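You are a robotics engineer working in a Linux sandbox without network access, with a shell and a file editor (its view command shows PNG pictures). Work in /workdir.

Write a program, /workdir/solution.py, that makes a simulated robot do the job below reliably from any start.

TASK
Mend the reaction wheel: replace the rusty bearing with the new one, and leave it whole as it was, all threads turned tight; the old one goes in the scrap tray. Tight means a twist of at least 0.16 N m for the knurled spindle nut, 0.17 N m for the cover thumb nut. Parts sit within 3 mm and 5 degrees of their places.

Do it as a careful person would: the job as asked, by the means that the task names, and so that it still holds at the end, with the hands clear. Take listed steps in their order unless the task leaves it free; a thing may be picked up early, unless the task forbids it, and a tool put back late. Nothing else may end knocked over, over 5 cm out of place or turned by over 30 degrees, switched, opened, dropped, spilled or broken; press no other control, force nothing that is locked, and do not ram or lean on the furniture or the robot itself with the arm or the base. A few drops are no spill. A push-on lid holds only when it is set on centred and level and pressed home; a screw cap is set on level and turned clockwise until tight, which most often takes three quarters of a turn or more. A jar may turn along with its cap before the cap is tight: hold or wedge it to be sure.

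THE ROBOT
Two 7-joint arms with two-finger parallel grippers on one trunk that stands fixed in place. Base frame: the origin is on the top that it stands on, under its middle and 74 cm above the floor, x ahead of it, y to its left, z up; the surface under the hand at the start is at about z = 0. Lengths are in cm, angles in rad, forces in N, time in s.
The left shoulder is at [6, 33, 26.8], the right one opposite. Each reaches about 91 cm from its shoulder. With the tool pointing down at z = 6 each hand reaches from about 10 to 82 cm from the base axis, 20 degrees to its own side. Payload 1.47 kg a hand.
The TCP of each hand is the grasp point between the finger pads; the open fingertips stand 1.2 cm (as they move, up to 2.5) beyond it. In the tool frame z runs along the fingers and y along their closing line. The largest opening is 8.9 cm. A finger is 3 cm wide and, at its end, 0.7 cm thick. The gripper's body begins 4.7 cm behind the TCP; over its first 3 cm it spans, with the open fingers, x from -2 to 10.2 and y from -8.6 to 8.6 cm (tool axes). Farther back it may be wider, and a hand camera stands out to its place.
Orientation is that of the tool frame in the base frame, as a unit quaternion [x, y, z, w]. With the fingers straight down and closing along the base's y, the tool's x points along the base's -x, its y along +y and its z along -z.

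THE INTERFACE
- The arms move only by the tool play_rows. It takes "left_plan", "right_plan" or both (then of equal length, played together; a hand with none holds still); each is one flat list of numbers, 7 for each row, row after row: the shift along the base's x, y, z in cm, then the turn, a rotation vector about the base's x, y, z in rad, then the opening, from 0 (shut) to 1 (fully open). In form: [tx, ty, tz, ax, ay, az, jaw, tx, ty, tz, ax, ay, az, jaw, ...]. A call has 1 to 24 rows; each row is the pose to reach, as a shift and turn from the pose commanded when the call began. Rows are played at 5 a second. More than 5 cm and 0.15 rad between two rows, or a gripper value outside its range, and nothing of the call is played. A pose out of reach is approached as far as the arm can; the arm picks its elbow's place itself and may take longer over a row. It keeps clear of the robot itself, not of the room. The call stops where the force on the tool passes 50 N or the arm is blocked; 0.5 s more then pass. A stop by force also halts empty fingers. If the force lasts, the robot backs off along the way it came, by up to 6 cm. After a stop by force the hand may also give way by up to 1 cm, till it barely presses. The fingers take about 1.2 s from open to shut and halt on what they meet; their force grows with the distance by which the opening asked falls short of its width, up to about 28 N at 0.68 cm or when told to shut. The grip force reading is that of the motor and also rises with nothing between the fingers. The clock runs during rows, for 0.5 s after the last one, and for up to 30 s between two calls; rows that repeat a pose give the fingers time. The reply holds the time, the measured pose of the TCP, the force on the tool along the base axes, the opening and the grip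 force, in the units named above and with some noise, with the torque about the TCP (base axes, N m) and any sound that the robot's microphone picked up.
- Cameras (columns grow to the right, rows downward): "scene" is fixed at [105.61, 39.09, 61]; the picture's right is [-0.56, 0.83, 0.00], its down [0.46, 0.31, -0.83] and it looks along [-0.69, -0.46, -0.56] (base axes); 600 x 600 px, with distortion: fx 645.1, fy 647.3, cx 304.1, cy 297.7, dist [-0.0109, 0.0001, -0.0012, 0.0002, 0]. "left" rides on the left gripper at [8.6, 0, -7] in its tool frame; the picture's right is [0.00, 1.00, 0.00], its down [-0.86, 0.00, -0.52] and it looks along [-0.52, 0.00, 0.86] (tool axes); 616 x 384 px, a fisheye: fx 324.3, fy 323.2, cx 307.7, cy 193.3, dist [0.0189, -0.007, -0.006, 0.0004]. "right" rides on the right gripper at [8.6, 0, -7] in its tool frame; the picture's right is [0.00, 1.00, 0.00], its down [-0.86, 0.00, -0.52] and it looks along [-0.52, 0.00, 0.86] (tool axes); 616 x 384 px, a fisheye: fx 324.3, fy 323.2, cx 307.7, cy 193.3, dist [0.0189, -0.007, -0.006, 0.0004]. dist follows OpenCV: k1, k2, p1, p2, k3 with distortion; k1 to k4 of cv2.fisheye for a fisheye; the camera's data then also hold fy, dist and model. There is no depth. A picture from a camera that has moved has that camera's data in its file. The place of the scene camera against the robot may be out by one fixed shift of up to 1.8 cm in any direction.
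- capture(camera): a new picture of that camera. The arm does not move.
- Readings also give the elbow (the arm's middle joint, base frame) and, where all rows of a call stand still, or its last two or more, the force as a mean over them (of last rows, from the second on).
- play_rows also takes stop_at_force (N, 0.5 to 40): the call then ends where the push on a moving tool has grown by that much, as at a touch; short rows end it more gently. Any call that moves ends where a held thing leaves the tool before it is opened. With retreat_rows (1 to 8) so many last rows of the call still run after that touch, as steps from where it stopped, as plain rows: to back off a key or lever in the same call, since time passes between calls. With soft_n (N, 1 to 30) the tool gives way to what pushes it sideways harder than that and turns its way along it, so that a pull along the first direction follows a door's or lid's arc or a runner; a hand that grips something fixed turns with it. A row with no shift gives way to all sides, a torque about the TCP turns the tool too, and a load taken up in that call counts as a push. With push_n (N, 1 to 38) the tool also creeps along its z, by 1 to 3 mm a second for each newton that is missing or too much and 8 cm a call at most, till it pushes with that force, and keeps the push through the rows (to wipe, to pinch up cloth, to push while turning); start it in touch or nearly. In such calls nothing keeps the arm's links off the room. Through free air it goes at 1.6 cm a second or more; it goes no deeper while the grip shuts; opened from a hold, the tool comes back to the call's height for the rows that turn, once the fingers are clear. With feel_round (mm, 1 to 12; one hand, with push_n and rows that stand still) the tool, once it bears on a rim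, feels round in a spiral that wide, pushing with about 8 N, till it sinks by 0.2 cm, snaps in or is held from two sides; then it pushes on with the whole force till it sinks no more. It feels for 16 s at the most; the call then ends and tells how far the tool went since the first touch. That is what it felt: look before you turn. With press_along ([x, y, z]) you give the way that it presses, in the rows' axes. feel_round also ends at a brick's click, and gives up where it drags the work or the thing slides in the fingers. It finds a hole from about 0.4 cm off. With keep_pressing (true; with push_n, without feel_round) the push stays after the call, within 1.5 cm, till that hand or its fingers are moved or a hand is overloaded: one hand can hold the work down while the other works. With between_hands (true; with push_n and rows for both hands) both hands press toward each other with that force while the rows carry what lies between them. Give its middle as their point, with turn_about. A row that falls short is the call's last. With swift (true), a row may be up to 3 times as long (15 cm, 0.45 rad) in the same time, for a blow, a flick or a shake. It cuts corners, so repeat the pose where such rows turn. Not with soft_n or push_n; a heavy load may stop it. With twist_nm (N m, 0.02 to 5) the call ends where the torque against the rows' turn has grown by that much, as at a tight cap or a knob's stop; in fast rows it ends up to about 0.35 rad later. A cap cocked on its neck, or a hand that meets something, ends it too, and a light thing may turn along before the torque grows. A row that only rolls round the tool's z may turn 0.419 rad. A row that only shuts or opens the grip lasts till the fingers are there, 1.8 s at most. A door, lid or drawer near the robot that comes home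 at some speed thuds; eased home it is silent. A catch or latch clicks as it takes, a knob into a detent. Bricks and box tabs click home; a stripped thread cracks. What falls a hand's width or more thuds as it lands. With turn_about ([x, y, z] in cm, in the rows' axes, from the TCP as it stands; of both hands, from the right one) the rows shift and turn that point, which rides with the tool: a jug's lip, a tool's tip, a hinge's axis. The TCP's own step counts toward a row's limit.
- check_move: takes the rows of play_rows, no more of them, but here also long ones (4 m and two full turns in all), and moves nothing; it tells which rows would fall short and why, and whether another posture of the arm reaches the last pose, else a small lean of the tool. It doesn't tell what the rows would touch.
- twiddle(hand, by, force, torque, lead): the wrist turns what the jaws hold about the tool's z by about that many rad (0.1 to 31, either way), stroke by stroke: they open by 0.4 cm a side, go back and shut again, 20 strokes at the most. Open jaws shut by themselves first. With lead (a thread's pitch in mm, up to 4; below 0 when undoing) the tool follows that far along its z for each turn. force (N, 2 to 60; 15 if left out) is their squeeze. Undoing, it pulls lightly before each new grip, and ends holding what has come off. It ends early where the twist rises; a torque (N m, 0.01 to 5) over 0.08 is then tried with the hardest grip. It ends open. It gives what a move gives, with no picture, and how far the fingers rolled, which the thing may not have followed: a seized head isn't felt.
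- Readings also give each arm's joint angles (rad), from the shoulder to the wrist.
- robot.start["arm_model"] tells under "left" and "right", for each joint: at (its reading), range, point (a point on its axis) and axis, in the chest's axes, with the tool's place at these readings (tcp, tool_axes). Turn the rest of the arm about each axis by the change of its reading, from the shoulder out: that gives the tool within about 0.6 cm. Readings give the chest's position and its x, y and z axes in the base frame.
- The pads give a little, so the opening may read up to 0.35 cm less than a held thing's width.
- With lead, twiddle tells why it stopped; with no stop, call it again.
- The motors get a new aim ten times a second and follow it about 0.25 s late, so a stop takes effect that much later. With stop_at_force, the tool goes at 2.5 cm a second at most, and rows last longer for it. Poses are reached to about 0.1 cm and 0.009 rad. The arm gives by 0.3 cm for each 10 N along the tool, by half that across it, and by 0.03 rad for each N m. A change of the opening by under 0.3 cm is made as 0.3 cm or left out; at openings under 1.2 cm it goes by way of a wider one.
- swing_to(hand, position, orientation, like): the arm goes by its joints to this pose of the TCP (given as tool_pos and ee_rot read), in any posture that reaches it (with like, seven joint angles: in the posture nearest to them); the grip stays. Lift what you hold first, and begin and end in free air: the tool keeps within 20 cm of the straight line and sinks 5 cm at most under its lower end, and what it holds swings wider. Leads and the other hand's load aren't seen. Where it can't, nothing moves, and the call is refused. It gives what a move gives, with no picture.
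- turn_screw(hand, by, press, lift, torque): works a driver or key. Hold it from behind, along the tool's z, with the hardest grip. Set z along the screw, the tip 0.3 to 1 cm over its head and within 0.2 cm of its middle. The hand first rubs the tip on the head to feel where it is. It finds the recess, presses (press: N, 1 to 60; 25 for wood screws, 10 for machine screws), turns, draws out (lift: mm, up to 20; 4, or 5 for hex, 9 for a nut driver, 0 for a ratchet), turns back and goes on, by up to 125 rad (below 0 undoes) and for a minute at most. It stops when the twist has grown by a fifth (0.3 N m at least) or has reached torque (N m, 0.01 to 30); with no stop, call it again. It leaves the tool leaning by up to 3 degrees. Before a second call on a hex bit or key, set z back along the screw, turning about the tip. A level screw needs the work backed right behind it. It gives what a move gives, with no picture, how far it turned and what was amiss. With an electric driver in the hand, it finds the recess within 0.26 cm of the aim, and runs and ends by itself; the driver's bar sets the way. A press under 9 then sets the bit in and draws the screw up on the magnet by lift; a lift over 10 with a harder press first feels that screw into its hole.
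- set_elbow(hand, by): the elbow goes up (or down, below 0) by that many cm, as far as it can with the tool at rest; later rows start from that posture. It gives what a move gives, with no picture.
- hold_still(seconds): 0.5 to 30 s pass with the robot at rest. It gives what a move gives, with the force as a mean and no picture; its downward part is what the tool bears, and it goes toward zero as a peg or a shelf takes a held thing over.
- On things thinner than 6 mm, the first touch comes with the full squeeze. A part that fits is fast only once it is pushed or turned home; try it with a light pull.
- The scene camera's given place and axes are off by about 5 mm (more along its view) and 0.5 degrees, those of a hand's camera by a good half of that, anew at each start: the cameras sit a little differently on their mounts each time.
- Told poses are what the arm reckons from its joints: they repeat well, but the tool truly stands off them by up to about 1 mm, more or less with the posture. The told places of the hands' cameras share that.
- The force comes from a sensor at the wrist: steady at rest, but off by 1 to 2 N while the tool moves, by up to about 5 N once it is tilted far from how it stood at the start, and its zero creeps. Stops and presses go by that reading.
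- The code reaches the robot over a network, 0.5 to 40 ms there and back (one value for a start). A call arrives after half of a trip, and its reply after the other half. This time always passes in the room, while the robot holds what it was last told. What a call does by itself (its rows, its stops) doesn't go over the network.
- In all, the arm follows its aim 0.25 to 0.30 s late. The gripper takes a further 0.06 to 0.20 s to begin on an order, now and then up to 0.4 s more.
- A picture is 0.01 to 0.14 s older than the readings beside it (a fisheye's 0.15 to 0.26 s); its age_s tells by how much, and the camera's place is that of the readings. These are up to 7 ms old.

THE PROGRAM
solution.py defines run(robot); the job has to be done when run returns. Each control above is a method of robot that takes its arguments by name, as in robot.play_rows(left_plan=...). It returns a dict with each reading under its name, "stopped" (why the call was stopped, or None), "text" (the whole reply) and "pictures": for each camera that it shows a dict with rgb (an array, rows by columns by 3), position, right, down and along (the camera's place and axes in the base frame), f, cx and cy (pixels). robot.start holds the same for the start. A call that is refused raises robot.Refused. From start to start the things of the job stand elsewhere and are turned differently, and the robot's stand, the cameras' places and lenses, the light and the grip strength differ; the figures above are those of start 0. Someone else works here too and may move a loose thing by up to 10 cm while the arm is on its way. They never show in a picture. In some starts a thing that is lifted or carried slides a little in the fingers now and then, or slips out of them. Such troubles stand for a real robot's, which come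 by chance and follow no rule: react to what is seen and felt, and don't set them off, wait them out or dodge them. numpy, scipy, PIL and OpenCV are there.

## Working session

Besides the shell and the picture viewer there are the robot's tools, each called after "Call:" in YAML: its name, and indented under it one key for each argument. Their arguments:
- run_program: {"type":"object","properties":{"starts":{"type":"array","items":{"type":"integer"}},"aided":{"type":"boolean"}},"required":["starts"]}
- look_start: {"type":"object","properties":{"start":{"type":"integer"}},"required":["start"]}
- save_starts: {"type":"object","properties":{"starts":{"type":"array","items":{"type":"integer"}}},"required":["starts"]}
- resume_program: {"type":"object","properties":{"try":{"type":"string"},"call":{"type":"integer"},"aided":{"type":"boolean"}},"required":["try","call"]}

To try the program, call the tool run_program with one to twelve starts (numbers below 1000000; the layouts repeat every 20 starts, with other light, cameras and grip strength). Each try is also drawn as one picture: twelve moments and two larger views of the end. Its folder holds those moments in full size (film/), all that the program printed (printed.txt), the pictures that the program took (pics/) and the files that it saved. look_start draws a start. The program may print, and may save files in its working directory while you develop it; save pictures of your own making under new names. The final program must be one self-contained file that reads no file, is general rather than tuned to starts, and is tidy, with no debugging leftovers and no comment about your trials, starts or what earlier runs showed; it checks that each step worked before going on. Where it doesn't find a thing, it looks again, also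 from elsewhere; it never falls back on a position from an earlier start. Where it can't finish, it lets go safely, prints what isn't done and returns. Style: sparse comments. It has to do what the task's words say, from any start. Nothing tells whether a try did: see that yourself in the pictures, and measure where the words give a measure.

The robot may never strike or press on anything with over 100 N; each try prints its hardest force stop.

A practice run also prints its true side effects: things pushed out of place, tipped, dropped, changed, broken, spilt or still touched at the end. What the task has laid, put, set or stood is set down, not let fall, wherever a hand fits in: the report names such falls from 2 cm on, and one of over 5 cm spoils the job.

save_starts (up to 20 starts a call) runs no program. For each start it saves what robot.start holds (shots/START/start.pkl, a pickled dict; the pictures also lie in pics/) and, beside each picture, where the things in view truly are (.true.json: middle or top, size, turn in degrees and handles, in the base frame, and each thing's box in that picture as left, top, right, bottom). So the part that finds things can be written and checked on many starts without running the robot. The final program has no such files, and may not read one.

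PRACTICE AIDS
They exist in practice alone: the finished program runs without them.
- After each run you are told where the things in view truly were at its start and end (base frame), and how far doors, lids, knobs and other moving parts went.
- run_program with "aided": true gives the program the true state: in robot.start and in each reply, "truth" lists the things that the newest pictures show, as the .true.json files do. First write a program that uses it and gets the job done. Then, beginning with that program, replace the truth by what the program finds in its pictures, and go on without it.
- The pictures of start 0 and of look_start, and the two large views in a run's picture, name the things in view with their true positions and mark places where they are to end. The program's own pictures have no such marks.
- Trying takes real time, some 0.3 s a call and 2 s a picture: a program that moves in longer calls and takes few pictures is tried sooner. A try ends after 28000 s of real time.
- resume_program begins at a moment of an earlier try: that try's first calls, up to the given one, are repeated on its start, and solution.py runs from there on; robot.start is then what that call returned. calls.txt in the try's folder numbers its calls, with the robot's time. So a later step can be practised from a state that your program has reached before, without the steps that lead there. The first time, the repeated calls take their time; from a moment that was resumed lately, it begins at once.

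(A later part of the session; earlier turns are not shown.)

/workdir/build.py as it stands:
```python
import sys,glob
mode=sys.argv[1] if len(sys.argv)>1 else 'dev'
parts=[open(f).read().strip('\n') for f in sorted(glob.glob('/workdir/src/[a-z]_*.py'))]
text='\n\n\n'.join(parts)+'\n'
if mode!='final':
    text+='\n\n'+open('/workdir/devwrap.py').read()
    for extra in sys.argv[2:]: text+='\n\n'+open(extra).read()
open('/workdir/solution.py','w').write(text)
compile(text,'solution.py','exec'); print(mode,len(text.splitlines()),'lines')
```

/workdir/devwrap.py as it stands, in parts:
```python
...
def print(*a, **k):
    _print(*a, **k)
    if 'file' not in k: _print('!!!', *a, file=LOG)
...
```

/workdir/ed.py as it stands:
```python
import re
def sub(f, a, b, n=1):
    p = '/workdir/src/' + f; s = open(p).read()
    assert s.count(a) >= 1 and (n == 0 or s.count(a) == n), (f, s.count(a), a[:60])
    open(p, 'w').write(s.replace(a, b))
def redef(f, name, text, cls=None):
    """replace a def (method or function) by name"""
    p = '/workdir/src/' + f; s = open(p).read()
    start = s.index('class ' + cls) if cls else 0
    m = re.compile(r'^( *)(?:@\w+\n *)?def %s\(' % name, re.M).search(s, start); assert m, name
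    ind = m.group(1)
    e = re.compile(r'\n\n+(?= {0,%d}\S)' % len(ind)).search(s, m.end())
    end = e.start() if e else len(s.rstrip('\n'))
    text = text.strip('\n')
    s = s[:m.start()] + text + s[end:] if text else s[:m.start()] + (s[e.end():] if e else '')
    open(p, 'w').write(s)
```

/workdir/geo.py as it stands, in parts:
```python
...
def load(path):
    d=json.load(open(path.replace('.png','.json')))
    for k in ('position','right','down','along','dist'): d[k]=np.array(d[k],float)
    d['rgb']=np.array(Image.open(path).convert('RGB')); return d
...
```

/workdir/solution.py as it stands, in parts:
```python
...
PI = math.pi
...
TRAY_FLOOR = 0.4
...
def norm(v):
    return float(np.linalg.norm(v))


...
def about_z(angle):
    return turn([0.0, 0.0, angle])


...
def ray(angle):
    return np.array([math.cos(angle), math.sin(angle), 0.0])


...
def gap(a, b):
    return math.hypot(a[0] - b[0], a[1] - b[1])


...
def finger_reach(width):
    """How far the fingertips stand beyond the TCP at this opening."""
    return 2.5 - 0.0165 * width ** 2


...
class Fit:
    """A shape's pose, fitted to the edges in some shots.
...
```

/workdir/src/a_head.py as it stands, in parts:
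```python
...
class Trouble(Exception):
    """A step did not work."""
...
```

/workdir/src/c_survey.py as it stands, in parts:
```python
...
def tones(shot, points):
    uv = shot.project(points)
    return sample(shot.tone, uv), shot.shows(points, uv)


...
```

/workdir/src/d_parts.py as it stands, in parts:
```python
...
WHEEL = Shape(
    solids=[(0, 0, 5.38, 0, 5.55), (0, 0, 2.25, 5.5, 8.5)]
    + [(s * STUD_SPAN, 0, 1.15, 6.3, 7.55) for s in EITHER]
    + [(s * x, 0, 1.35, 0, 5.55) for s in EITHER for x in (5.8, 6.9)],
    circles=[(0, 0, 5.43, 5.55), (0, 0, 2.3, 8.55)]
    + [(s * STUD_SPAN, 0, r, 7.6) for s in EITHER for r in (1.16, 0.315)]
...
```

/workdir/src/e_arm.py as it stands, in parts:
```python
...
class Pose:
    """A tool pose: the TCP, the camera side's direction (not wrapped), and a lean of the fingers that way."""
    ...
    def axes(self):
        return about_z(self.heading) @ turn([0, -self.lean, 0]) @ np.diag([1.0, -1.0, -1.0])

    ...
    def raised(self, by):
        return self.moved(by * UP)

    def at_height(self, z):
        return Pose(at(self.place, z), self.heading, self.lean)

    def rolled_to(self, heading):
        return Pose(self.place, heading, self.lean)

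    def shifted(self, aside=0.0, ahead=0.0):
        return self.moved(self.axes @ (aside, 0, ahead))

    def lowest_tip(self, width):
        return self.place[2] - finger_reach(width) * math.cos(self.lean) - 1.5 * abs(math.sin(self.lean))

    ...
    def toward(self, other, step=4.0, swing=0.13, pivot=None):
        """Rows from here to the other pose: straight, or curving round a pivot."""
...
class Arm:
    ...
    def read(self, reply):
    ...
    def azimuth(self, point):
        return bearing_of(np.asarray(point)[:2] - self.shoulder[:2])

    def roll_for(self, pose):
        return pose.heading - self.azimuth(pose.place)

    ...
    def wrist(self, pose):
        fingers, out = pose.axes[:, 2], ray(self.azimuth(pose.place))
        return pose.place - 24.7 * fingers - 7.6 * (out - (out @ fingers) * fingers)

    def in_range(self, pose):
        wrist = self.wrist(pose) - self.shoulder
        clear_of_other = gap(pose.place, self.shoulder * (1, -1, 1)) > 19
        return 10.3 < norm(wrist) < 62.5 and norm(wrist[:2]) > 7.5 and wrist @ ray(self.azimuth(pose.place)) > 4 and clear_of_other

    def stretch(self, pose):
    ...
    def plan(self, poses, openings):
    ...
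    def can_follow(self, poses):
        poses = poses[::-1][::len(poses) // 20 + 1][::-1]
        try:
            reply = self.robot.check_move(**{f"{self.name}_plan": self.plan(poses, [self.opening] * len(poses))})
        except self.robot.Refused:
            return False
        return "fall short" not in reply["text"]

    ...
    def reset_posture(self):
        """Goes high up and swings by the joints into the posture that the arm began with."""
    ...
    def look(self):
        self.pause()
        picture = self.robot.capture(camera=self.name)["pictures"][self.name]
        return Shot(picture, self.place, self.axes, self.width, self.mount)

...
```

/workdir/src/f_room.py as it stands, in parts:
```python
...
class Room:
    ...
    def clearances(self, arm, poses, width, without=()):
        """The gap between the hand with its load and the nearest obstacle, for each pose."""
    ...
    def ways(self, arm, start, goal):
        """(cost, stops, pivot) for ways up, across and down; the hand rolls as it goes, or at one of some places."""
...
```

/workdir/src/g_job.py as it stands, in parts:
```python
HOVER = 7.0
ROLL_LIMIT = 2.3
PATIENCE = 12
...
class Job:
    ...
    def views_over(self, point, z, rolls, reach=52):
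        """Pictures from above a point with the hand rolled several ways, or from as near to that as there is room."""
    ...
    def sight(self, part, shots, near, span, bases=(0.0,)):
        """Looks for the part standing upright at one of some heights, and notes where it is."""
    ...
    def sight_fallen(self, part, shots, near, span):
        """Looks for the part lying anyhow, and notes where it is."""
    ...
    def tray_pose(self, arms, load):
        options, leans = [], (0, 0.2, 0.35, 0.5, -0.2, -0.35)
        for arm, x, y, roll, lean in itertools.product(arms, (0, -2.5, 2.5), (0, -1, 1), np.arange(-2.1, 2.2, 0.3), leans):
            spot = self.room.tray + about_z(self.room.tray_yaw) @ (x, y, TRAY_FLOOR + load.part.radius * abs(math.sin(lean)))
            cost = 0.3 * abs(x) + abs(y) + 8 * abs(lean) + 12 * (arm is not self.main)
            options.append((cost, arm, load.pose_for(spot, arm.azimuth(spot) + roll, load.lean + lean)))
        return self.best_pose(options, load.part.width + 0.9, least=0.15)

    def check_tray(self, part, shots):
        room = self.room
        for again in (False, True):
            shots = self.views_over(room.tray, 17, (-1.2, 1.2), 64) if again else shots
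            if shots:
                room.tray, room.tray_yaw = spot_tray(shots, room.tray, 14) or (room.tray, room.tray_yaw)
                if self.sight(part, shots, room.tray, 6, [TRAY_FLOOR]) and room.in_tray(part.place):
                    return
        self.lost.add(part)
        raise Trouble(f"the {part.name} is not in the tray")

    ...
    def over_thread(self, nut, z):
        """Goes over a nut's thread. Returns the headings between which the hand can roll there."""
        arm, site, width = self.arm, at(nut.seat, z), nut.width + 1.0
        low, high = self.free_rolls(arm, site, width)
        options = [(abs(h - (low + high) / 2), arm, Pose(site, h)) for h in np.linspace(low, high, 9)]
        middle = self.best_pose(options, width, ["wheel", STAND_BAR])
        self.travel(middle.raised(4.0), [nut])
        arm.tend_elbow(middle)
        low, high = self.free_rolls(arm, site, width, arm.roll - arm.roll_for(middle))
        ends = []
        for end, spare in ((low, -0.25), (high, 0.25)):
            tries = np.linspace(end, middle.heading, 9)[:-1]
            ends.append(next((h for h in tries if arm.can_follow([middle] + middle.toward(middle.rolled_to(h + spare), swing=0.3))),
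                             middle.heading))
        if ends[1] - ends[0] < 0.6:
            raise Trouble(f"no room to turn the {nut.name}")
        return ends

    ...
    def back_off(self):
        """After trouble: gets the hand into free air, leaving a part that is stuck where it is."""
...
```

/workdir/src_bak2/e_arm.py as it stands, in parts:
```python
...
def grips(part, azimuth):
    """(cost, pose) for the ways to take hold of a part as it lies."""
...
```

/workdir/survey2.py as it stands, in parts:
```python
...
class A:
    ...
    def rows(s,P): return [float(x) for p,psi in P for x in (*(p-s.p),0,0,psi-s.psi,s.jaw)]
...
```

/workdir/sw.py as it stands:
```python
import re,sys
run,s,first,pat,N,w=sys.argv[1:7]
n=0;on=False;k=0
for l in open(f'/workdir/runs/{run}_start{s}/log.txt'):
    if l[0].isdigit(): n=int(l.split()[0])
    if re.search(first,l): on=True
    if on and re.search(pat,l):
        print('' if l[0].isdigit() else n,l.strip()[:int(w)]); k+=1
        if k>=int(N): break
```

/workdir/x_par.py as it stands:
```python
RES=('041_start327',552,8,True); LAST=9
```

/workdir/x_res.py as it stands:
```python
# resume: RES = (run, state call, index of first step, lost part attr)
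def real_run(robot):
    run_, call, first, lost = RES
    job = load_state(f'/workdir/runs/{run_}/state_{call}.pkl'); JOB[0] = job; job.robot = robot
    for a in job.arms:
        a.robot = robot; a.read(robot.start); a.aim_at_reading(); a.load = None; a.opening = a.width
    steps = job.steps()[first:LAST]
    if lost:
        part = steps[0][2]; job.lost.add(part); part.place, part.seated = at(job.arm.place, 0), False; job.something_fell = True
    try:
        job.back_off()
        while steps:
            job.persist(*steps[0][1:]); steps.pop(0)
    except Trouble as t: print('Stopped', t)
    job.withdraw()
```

```bash
cd /workdir && python3 sw.py 044 327 '.' 'fallen|!!!|laid|check_load|close_on|check ' 26 230; tail -12 runs/044_start327/log.txt | cut -c1-200
```

```text
13 fallen spindle nut shot 2 n 3 span 16 at [21.35 -8.90 0.75] tilt 180 sup 0.44 err [-0.05 -0.10 -0.05] yaw 117.0 tilt 180
25 fallen spindle nut shot 5 n 3 span 2.42 at [21.40 -8.94 0.75] tilt 0 sup 0.63 err [-0.00 -0.14 -0.05] yaw 117.0 tilt 180
 37 938 r close_on<pick_up<hold_well<put 2  [21.49 -8.79 2.69] h1.30 l0.002 F[1.1 -0.9 0.1] T[0.13 0.16 0.00] w2.73 j0.22 e54
 45 947 r pause<check_load<confirm_load< hold  [8.75 -10.60 13.02] h2.05 l0.002 F[0.8 -0.7 -0.5] T[0.09 0.11 -0.01] w2.73 j-0.04 e45
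45 check_load True shot 7 [-0.10 0.00 1.14] lean -3.140 err [-0.01 0.01 1.53] yaw 160.0 tilt 180 BAD
65 fallen spindle nut shot 10 n 3 span 2.42 at [28.70 -9.65 0.75] tilt 0 sup 0.59 truth -
65 laid spindle nut  tilt 180 truth -
65 !!! the spindle nut shifted in the fingers
 75 990 r close_on<pick_up<hold_well<put 2  [29.31 -9.01 3.00] h0.80 l0.503 F[0.9 -1.2 0.3] T[0.12 0.11 -0.11] w2.73 j0.45 e48
 87 1007 r travel<straighten<check_laid<p 9  [29.65 -10.57 9.76] h2.30 l0.007 F[1.1 -0.9 -0.2] T[0.16 0.18 0.00] w4.32 j-2.28 e46
99 fallen spindle nut shot 13 n 3 span 2.42 at [28.41 -9.35 1.38] tilt 90 sup 0.45 err [0.01 -0.05 -0.02] yaw -138.0 tilt 90
99 laid spindle nut  tilt 90 err [0.01 -0.05 -0.02] yaw -138.0 tilt 90
 109 1040 r close_on<pick_up<hold_well<put 2  [27.27 -8.14 2.93] h2.34 l0.498 F[1.4 -0.7 0.4] T[0.10 0.11 -0.02] w2.73 j-1.07 e53
 120 1054 r travel<straighten<check_laid<p 9  [29.47 -10.46 9.73] h2.30 l0.007 F[1.1 -1.0 -0.4] T[0.18 0.13 -0.01] w4.32 j-2.19 e50
 121 1056 r pause<check_laid<put_aside<hol hold  [29.48 -10.46 9.73] h2.30 l0.007 F[1.1 -1.1 -0.5] T[0.15 0.17 -0.01] w4.32 j-2.19 e50
121 laid spindle nut  tilt 0 err [-0.10 -0.14 -0.05] yaw -93.0 tilt 0
 134 1070 r close_on<pick_up<hold_well<put 2  [28.68 -9.63 2.67] h0.80 l0.003 F[1.0 -1.1 -0.0] T[0.17 0.17 -0.01] w2.73 j-0.89 e43
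 136 check can_follow<reachable<best_pose right hand would fall short: row 4 (row 4: joint 1, 2 at its end (1 is at the shoulder); short by 5.3 cm and 0.0 rad; another posture of the arm reaches the last pose)
 137 check can_follow<reachable<best_pose right hand would fall short: row 4 (row 4: joint 1, 2 at its end (1 is at the shoulder); short by 5.3 cm and 0.0 rad; another posture of the arm reaches the last pose)
 138 check can_follow<reachable<best_pose right hand would fall short: row 4 (row 4: joint 1, 2 at its end (1 is at the shoulder); short by 5.3 cm and 0.0 rad; another posture of the arm reaches the last pose)
 139 check can_follow<reachable<best_pose right hand would fall short: row 4 (row 4: joint 1, 2 at its end (1 is at the shoulder); short by 5.3 cm and 0.0 rad; another posture of the arm reaches the last pose)
139 !!! no way to get the hand there
 142 check can_follow<reachable<best_pose right hand would fall short: row 3 (row 3: joint 1, 2 at its end (1 is at the shoulder); short by 5.3 cm and 0.0 rad; another posture of the arm reaches the last pose)
 143 check can_follow<reachable<best_pose right hand would fall short: row 3 (row 3: joint 1, 2 at its end (1 is at the shoulder); short by 5.3 cm and 0.0 rad; another posture of the arm reaches the last pose)
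 144 check can_follow<reachable<best_pose right hand would fall short: row 3 (row 3: joint 1, 2 at its end (1 is at the shoulder); short by 5.3 cm and 0.0 rad; another posture of the arm reaches the last pose)
 145 check can_follow<reachable<best_pose right hand would fall short: row 4 (row 4: joint 1, 2 at its end (1 is at the shoulder); short by 5.3 cm and 0.0 rad; another posture of the arm reaches the last pose)
   held spindle nut offset [-0.03 0.00 2.67] err [-0.08 -0.04 0.01] yaw -92.0 tilt 1
   check_load True shot 16 [-0.03 0.00 2.67] lean 0.000 err [-0.08 -0.04 0.01] yaw -92.0 tilt 1
198 1090 r lay_down<put_aside<<lambda><wi 1  [28.64 -9.52 6.33] h0.80 l0.003 F[1.0 -1.1 -0.8] T[0.17 0.13 0.00] w2.73 j-0.50 e54   
199 1092 r feel_to<lay_down<put_aside<<la 7 stop_=5 [28.70 -9.55 3.37] h0.80 l0.002 F[1.2 -1.0 -1.0] T[0.15 0.16 -0.01] w2.73 j-0.47 e54   
200 1094 r feel_to<lay_down<put_aside<<la 12 stop_=3.5 [28.72 -9.54 2.65] h0.80 l0.003 F[0.8 -1.2 0.4] T[0.12 0.13 0.00] w2.73 j-0.47 e54 STOP stopped in row 6 (right hand): the force on the tool chan
201 1096 r set_opening<let_go<lay_down<pu 1  [28.72 -9.54 2.65] h0.80 l0.003 F[1.0 -1.0 -0.2] T[0.12 0.16 0.00] w4.32 j-0.47 e54   
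202 1097 r let_go<lay_down<put_aside<<lam 7  [28.69 -9.58 9.65] h0.80 l0.003 F[0.8 -1.0 -0.3] T[0.17 0.14 -0.01] w4.32 j-0.52 e53   
203 1098 r pause<check_laid<put_aside<<la hold  [28.69 -9.58 9.64] h0.80 l0.003 F[0.9 -0.9 -0.6] T[0.16 0.16 -0.01] w4.32 j-0.52 e53   
   sight spindle nut shot 17 span 2.0 at [28.72 -9.56 -0.00] yaw 0.0 sup 0.96 n 63 err [-0.08 -0.06 -0.05] yaw -92.0 tilt 0
   laid spindle nut  tilt 0 err [-0.08 -0.06 -0.05] yaw -92.0 tilt 0
206 1104 r travel<<lambda><withdraw 22  [28.94 -52.34 38.01] h-0.70 l0.003 F[0.9 -1.4 -0.4] T[0.18 0.15 0.00] w4.37 j-0.26 e53   
END calls 206 real 175 cpu 29
```

```bash
cd /workdir && cat > e30.py <<'EOF'
from ed import *
redef('g_job.py', 'persist', '''
    def persist(self, step, part):
        """Does a step, and after trouble takes it up again from wherever the part then is."""
        troubles = []
        while len(troubles) + 3 * troubles.count(Hopeless) < PATIENCE:
            try:
                if troubles:
                    self.back_off()
                if troubles[-2:] == [OutOfReach] * 2:
                    self.arm.reset_posture()
                return step(part)
            except (Trouble, self.robot.Refused) as trouble:
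                print(trouble)
                troubles.append(type(trouble))
                self.something_fell |= isinstance(trouble, Slipped)
                if isinstance(trouble, (Slipped, OutOfReach)) and not (self.arm.load or part.seated):
                    self.lost.add(part)
        raise Trouble(f"giving up on the {part.name}")
''')
EOF
python3 e30.py && python3 build.py dev x_res.py x_par.py
```

```text
dev 2339 lines
```

Call:
resume_program:
  try: "041_start327"
  call: 570
  aided: true

```text
start 327: the program ran to its end; ended at 1235 s after 211 calls; force stops 0; side effects: none; picture: runs/045_start327/film.png
truly, at the start (base frame, cm): new bearing middle [20.0, -13.2, 0.7], turned -2.0 degrees; domed wheel cover middle [8.7, -10.5, 6.9], turned 90.0 degrees; cover thumb nut middle [8.7, -17.3, 6.6], turned 90.0 degrees; cover thumb nut middle [8.7, -3.7, 6.6], turned 90.0 degrees; scrap top [11.4, 12.7, 0.4], turned -145.0 degrees
truly, at the end (base frame, cm): brass flywheel middle [8.7, -10.5, 4.7], turned 162.0 degrees; domed wheel cover middle [31.8, -22.0, 1.7], turned 23.0 degrees; knurled spindle nut middle [8.7, -10.5, 7.0], turned 13.0 degrees; cover thumb nut middle [22.0, -4.1, 1.2], turned 56.0 degrees; cover thumb nut middle [20.7, 3.9, 1.0], turned -144.0 degrees; rusty bearing middle [11.2, 12.8, 1.1], turned 158.0 degrees; scrap top [11.4, 12.7, 0.4], turned -145.0 degrees
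the spindle nut shifted in the fingers
no way to get the hand there
no way to get the hand there
```

```bash
cd /workdir && python3 sw.py 045 327 '.' '!!!|laid|check_load|close_on|swing|reset|seat ok' 26 170 | grep -v "^ *[0-9]* check "
```

```text
 36 936 r close_on<pick_up<hold_well<put 2  [21.43 -8.82 2.72] h1.30 l0.003 F[1.1 -1.0 0.1] T[0.16 0.16 0.00] w2.73 j0.21 e55
 44 945 r pause<check_load<confirm_load< hold  [8.67 -10.57 13.02] h2.06 l0.004 F[1.2 -0.8 -0.6] T[0.11 0.15 0.00] w2.73 j-0.06 e45
44 check_load True shot 7 [-0.05 -0.00 1.18] lean 3.141 err [-0.01 -0.02 1.49] yaw 161.0 tilt 180 BAD
64 laid spindle nut  tilt 180 err [-0.05 -0.04 -0.05] yaw 89.0 tilt 180
64 !!! the spindle nut shifted in the fingers
 75 991 r close_on<pick_up<hold_well<put 2  [29.28 -9.02 2.93] h0.80 l0.500 F[0.8 -0.8 0.2] T[0.12 0.09 -0.08] w2.73 j0.45 e48
 87 1008 r travel<straighten<check_laid<p 9  [29.54 -10.48 9.73] h2.30 l0.004 F[1.1 -0.9 0.0] T[0.14 0.18 0.00] w4.32 j-2.28 e46
99 laid spindle nut  tilt 90 err [0.01 -0.08 -0.02] yaw -138.0 tilt 90
 108 1040 r close_on<pick_up<hold_well<put 2  [27.78 -7.61 2.94] h2.35 l0.502 F[1.2 -0.8 -0.3] T[0.12 0.15 -0.02] w2.73 j-1.07 e52
 119 1055 r travel<straighten<check_laid<p 9  [29.54 -10.44 9.75] h2.30 l0.002 F[1.1 -1.0 -0.2] T[0.16 0.17 0.00] w4.32 j-2.19 e49
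 120 1056 r pause<check_laid<put_aside<hol hold  [29.54 -10.44 9.74] h2.30 l0.002 F[1.1 -1.1 -0.2] T[0.17 0.16 -0.01] w4.32 j-2.19 e49
120 laid spindle nut  tilt 0 err [-0.13 -0.05 -0.05] yaw -63.0 tilt 0
 131 1068 r close_on<pick_up<hold_well<put 2  [28.75 -9.65 2.63] h0.80 l0.002 F[1.1 -0.9 -0.2] T[0.14 0.15 -0.01] w2.73 j-0.89 e42
136 !!! no way to get the hand there
142 !!! no way to get the hand there
 144 1077 r reset_posture 6  [28.77 -9.70 33.98] h0.80 l0.002 F[0.9 -0.9 -0.8] T[0.14 0.13 0.00] w2.73 j-0.69 e46
 145 swing_to reset_posture REFUSED it found no way there; nothing moved
 146 swing_to reset_posture REFUSED it found no way there; nothing moved
 147 1082 r reset_posture swin posit=[46.0, -33.0, 36.0] like=[-1.038, -0.415, 0.485, 2.124, 0.192, 1.393, 0.0] orien=[1.0, 0.0, 0.0, 0.0] [45.95 -33.00 35.95] h0.00 l0.00
 155 1094 r pause<check_load<confirm_load< hold  [8.74 -10.63 12.95] h2.10 l0.002 F[1.0 -1.1 -0.8] T[0.19 0.14 0.00] w2.73 j-0.56 e50
155 check_load True shot 16 [-0.04 0.00 2.63] lean 0.000 err [0.06 -0.07 -0.03] yaw 13.0 tilt 0
206 seat ok spindle nut err [-0.02 -0.09 0.00] yaw 13.0 tilt 0
```

```bash
cd /workdir && awk 'length>120 {print FILENAME":"FNR": "$0}' src/*.py; python3 -m pyflakes --version 2>/dev/null
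```

```text
src/c_survey.py:148:         return through | ((np.abs(points[..., 1]) < self.WIDTH / 2) & (np.abs(points[..., 0] - self.DEPTH / 2) < self.DEPTH / 2))
src/c_survey.py:156:         points = centre + np.stack([depth + up * math.sin(cls.LEAN), -side, up * math.cos(cls.LEAN)], -1) @ about_z(back).T
src/c_survey.py:169:             spread = ((grey * grey) @ inside - greys ** 2 / count + 0.01 * count) * (seen @ slid ** 2 - inks ** 2 / count + count)
src/d_parts.py:281:         spokes, arc = (np.c_[np.cos(a), np.sin(a)] @ frames for a in (np.arange(8) * PI / 4, np.linspace(-0.9, 0.9, 14)))
src/d_parts.py:285:         upper, lower = (tones(shot, (centres + (part.waist - part.height / 2 + by) * ups)[:, None] + arc)[0] for by in (0.4, -0.4))
src/d_parts.py:327:     return part.underside and Fit(shots, part.underside, fit.place, fit.axes, [0.05] * 3 + [0] * 3, (2, 1.5)).support > 0.3
src/e_arm.py:33:         return abs(self.heading - other.heading) < 0.5 and abs(self.lean - other.lean) < 0.1 and gap(self.place, other.place) < 2
src/e_arm.py:61:         deep, aside = np.linalg.solve(np.c_[np.cos(leans), -np.sin(leans)], (now - 0.15, then) - 1.5 * np.abs(np.sin(leans)))
src/e_arm.py:62:     return Pose(part.place + part.waist * part.axes[:, 2], heading, leans[0] * turning).shifted(aside, deep - finger_reach(width))
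src/e_arm.py:121:         return [(ear_grips, part.under_width, 1.6) if part.keyed else (side_grips, part.under_width, 0.6)] * part.on_head
src/e_arm.py:222:         return 10.3 < norm(wrist) < 62.5 and norm(wrist[:2]) > 7.5 and wrist @ ray(self.azimuth(pose.place)) > 4 and clear_of_other
src/e_arm.py:353:         reply = robot.play_rows(**{f"{arm.name}_plan": arm.plan(poses, [arm.opening] * 24) for arm, poses in rows.items()})
src/f_room.py:90:             a, b = (p.raised(lift) if sloped else p.at_height(max(start.place[2], goal.place[2]) + lift) for p in (start, goal))
src/g_job.py:67:                      if abs(arm.roll_for(pose)) < ROLL_LIMIT and arm.in_range(pose) and arm.in_range(pose.raised(HOVER))]
src/g_job.py:71:                 ranked += [(cost - min(room, 2.5), arm, pose) for (cost, pose), room in zip(group, rooms) if room > least]
src/g_job.py:87:         changes = sorted(itertools.product(shifts, (0, 0.35, -0.35, 0.7, -0.7)), key=lambda c: 0.12 * norm(c[0]) + abs(c[1]))
src/g_job.py:89:             poses = [Pose(above.place + shift, above.heading + roll + more) for shift, more in changes if abs(roll + more) < 2.4]
src/g_job.py:200:         fit = Fit(high, WHEEL, room.wheel, about_z(room.wheel_yaw), [1, 1, 0.5, 0, 0, 0.1], (8, 6, 4, 3, 2)) if high else None
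src/g_job.py:294:                       or self.sight_fallen(part, shots, centre, 2 + 0.3 * part.radius) or self.sight(part, shots, centre, 3)):
src/g_job.py:318:                    for arm in arms for cost, pose in grips(part, arm.azimuth(part.centre)) if pose.lowest_tip(width) > 0]
src/g_job.py:584:         for arm, x, y, roll, lean in itertools.product(arms, (0, -2.5, 2.5), (0, -1, 1), np.arange(-2.1, 2.2, 0.3), leans):
src/g_job.py:585:             spot = self.room.tray + about_z(self.room.tray_yaw) @ (x, y, TRAY_FLOOR + load.part.radius * abs(math.sin(lean)))
src/g_job.py:615:                 ways[arm] = [Pose(end.shifted(ahead=-16).place, end.heading, lean) for lean in np.linspace(0, PI / 2, 4)]
src/g_job.py:617:             if all(all(map(arm.in_range, way)) and self.room.clearances(arm, way, 6.0).min() > 4 for arm, way in ways.items()):
src/g_job.py:664:             ends.append(next((h for h in tries if arm.can_follow([middle] + middle.toward(middle.rolled_to(h + spare), swing=0.3))),
src/g_job.py:807:             shots = self.views_over(part.seat, part.seat_z + part.grip + HOVER + 2, (-1.2, 1.2), 66) if again else [self.look()]
```

```bash
cd /workdir && cat > e31.py <<'EOF'
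from ed import *
sub('c_survey.py', '''        return through | ((np.abs(points[..., 1]) < self.WIDTH / 2) & (np.abs(points[..., 0] - self.DEPTH / 2) < self.DEPTH / 2))
''', '''        on_foot = (np.abs(points[..., 1]) < self.WIDTH / 2) & (0 < points[..., 0]) & (points[..., 0] < self.DEPTH)
        return through | on_foot
''')
sub('c_survey.py', '''        points = centre + np.stack([depth + up * math.sin(cls.LEAN), -side, up * math.cos(cls.LEAN)], -1) @ about_z(back).T
''', '''        sheets = np.stack([depth + up * math.sin(cls.LEAN), -side, up * math.cos(cls.LEAN)], -1)
        points = centre + sheets @ about_z(back).T
''')
sub('c_survey.py', '''            spread = ((grey * grey) @ inside - greys ** 2 / count + 0.01 * count) * (seen @ slid ** 2 - inks ** 2 / count + count)
''', '''            spread = (grey * grey) @ inside - greys ** 2 / count + 0.01 * count
            spread = spread * (seen @ slid ** 2 - inks ** 2 / count + count)
''')
sub('d_parts.py', '''        spokes, arc = (np.c_[np.cos(a), np.sin(a)] @ frames for a in (np.arange(8) * PI / 4, np.linspace(-0.9, 0.9, 14)))
''', '''        spokes, arc = (np.c_[np.cos(a), np.sin(a)] @ frames
                       for a in (np.arange(8) * PI / 4, np.linspace(-0.9, 0.9, 14)))
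''')
sub('d_parts.py', '''        upper, lower = (tones(shot, (centres + (part.waist - part.height / 2 + by) * ups)[:, None] + arc)[0] for by in (0.4, -0.4))
''', '''        waists = centres + (part.waist - part.height / 2) * ups
        upper, lower = (tones(shot, (waists + by * ups)[:, None] + arc)[0] for by in (0.4, -0.4))
''')
sub('d_parts.py', '''    return part.underside and Fit(shots, part.underside, fit.place, fit.axes, [0.05] * 3 + [0] * 3, (2, 1.5)).support > 0.3
''', '''    leeway = [0.05] * 3 + [0] * 3
    return part.underside and Fit(shots, part.underside, fit.place, fit.axes, leeway, (2, 1.5)).support > 0.3
''')
sub('e_arm.py', '''        return abs(self.heading - other.heading) < 0.5 and abs(self.lean - other.lean) < 0.1 and gap(self.place, other.place) < 2
''', '''        return (abs(self.heading - other.heading) < 0.5 and abs(self.lean - other.lean) < 0.1
                and gap(self.place, other.place) < 2)
''')
sub('e_arm.py', '''        deep, aside = np.linalg.solve(np.c_[np.cos(leans), -np.sin(leans)], (now - 0.15, then) - 1.5 * np.abs(np.sin(leans)))
    return Pose(part.place + part.waist * part.axes[:, 2], heading, leans[0] * turning).shifted(aside, deep - finger_reach(width))
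''', '''        room_below = (now - 0.15, then) - 1.5 * np.abs(np.sin(leans))
        deep, aside = np.linalg.solve(np.c_[np.cos(leans), -np.sin(leans)], room_below)
    pose = Pose(part.place + part.waist * part.axes[:, 2], heading, leans[0] * turning)
    return pose.shifted(aside, deep - finger_reach(width))
''')
sub('e_arm.py', '''        return [(ear_grips, part.under_width, 1.6) if part.keyed else (side_grips, part.under_width, 0.6)] * part.on_head
''', '''        grips, play = (ear_grips, 1.6) if part.keyed else (side_grips, 0.6)
        return [(grips, part.under_width, play)] if part.on_head else []
''')
sub('e_arm.py', '''        clear_of_other = gap(pose.place, self.shoulder * (1, -1, 1)) > 19
        return 10.3 < norm(wrist) < 62.5 and norm(wrist[:2]) > 7.5 and wrist @ ray(self.azimuth(pose.place)) > 4 and clear_of_other
''', '''        return (10.3 < norm(wrist) < 62.5 and norm(wrist[:2]) > 7.5 and wrist @ ray(self.azimuth(pose.place)) > 4
                and gap(pose.place, self.shoulder * (1, -1, 1)) > 19)
''')
sub('e_arm.py', '''        reply = robot.play_rows(**{f"{arm.name}_plan": arm.plan(poses, [arm.opening] * 24) for arm, poses in rows.items()})
''', '''        reply = robot.play_rows(**{f"{arm.name}_plan": arm.plan(rows[arm], [arm.opening] * 24) for arm in rows})
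''')
sub('f_room.py', '''            a, b = (p.raised(lift) if sloped else p.at_height(max(start.place[2], goal.place[2]) + lift) for p in (start, goal))
''', '''            level = max(start.place[2], goal.place[2]) + lift
            a, b = (p.raised(lift) if sloped else p.at_height(level) for p in (start, goal))
''')
sub('g_job.py', '''                     if abs(arm.roll_for(pose)) < ROLL_LIMIT and arm.in_range(pose) and arm.in_range(pose.raised(HOVER))]
''', '''                     if abs(arm.roll_for(pose)) < ROLL_LIMIT and all(map(arm.in_range, (pose, pose.raised(HOVER))))]
''')
sub('g_job.py', '''                ranked += [(cost - min(room, 2.5), arm, pose) for (cost, pose), room in zip(group, rooms) if room > least]
''', '''                ranked += [(cost - min(room, 2.5), arm, pose)
                           for (cost, pose), room in zip(group, rooms) if room > least]
''')
sub('g_job.py', '''        changes = sorted(itertools.product(shifts, (0, 0.35, -0.35, 0.7, -0.7)), key=lambda c: 0.12 * norm(c[0]) + abs(c[1]))
''', '''        changes = sorted(itertools.product(shifts, (0, 0.35, -0.35, 0.7, -0.7)),
                         key=lambda change: 0.12 * norm(change[0]) + abs(change[1]))
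''')
sub('g_job.py', '''            poses = [Pose(above.place + shift, above.heading + roll + more) for shift, more in changes if abs(roll + more) < 2.4]
''', '''            poses = [Pose(above.place + shift, above.heading + roll + more)
                     for shift, more in changes if abs(roll + more) < 2.4]
''')
sub('g_job.py', '''        fit = Fit(high, WHEEL, room.wheel, about_z(room.wheel_yaw), [1, 1, 0.5, 0, 0, 0.1], (8, 6, 4, 3, 2)) if high else None
''', '''        fit = high and Fit(high, WHEEL, room.wheel, about_z(room.wheel_yaw), [1, 1, 0.5, 0, 0, 0.1], (8, 6, 4, 3, 2))
''')
sub('g_job.py', '''                      or self.sight_fallen(part, shots, centre, 2 + 0.3 * part.radius) or self.sight(part, shots, centre, 3)):
''', '''                      or self.sight_fallen(part, shots, centre, 2 + 0.3 * part.radius)
                      or self.sight(part, shots, centre, 3)):
''')
sub('g_job.py', '''                   for arm in arms for cost, pose in grips(part, arm.azimuth(part.centre)) if pose.lowest_tip(width) > 0]
''', '''                   for arm in arms for cost, pose in grips(part, arm.azimuth(part.centre))
                   if pose.lowest_tip(width) > 0]
''')
sub('g_job.py', '''        options, leans = [], (0, 0.2, 0.35, 0.5, -0.2, -0.35)
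        for arm, x, y, roll, lean in itertools.product(arms, (0, -2.5, 2.5), (0, -1, 1), np.arange(-2.1, 2.2, 0.3), leans):
            spot = self.room.tray + about_z(self.room.tray_yaw) @ (x, y, TRAY_FLOOR + load.part.radius * abs(math.sin(lean)))
''', '''        options, rolls, leans = [], np.arange(-2.1, 2.2, 0.3), (0, 0.2, 0.35, 0.5, -0.2, -0.35)
        for arm, x, y, roll, lean in itertools.product(arms, (0, -2.5, 2.5), (0, -1, 1), rolls, leans):
            z = TRAY_FLOOR + load.part.radius * abs(math.sin(lean))
            spot = self.room.tray + about_z(self.room.tray_yaw) @ (x, y, z)
''')
sub('g_job.py', '''                ways[arm] = [Pose(end.shifted(ahead=-16).place, end.heading, lean) for lean in np.linspace(0, PI / 2, 4)]
''', '''                behind = end.shifted(ahead=-16).place
                ways[arm] = [Pose(behind, end.heading, lean) for lean in np.linspace(0, PI / 2, 4)]
''')
sub('g_job.py', '''            if all(all(map(arm.in_range, way)) and self.room.clearances(arm, way, 6.0).min() > 4 for arm, way in ways.items()):
''', '''            if all(all(map(arm.in_range, way)) and self.room.clearances(arm, way, 6.0).min() > 4
                   for arm, way in ways.items()):
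''')
sub('g_job.py', '''            tries = np.linspace(end, middle.heading, 9)[:-1]
            ends.append(next((h for h in tries if arm.can_follow([middle] + middle.toward(middle.rolled_to(h + spare), swing=0.3))),
                             middle.heading))
''', '''            followed = (h for h in np.linspace(end, middle.heading, 9)[:-1]
                        if arm.can_follow([middle] + middle.toward(middle.rolled_to(h + spare), swing=0.3)))
            ends.append(next(followed, middle.heading))
''')
sub('g_job.py', '''        for again in (False, True):
            shots = self.views_over(part.seat, part.seat_z + part.grip + HOVER + 2, (-1.2, 1.2), 66) if again else [self.look()]
''', '''        above = part.seat_z + part.grip + HOVER + 2
        for again in (False, True):
            shots = self.views_over(part.seat, above, (-1.2, 1.2), 66) if again else [self.look()]
''')
EOF
python3 e31.py && awk 'length>120 {print FILENAME":"FNR": "$0}' src/*.py; python3 build.py final && python3 - <<'EOF'
import ast,re,collections
s=open('/workdir/solution.py').read(); t=ast.parse(s)
names=[n.name for n in ast.walk(t) if isinstance(n,(ast.FunctionDef,ast.ClassDef))]+[x.id for n in t.body if isinstance(n,ast.Assign) for tt in n.targets for x in ast.walk(tt) if isinstance(x,ast.Name)]
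print([n for n in set(names) if len(re.findall(r'\b'+n+r'\b',s))<2])
attrs=set(n.attr for n in ast.walk(t) if isinstance(n,ast.Attribute) and isinstance(n.ctx,ast.Store))
print([a for a in attrs if not any(isinstance(n,ast.Attribute) and n.attr==a and isinstance(n.ctx,ast.Load) for n in ast.walk(t))])
for f in ast.walk(t):
    if isinstance(f,ast.FunctionDef):
        st={n.id for n in ast.walk(f) if isinstance(n,ast.Name) and isinstance(n.ctx,ast.Store)}|{a.arg for a in f.args.args}
        ld={n.id for n in ast.walk(f) if isinstance(n,ast.Name) and isinstance(n.ctx,ast.Load)}
        u=st-ld-{'_','self','cls'}
        if u: print(f.name,u)
EOF
python3 build.py dev x_drop.py
```

```text
final 2238 lines
[]
[]
slide_on {'attempt'}
dev 2367 lines
```

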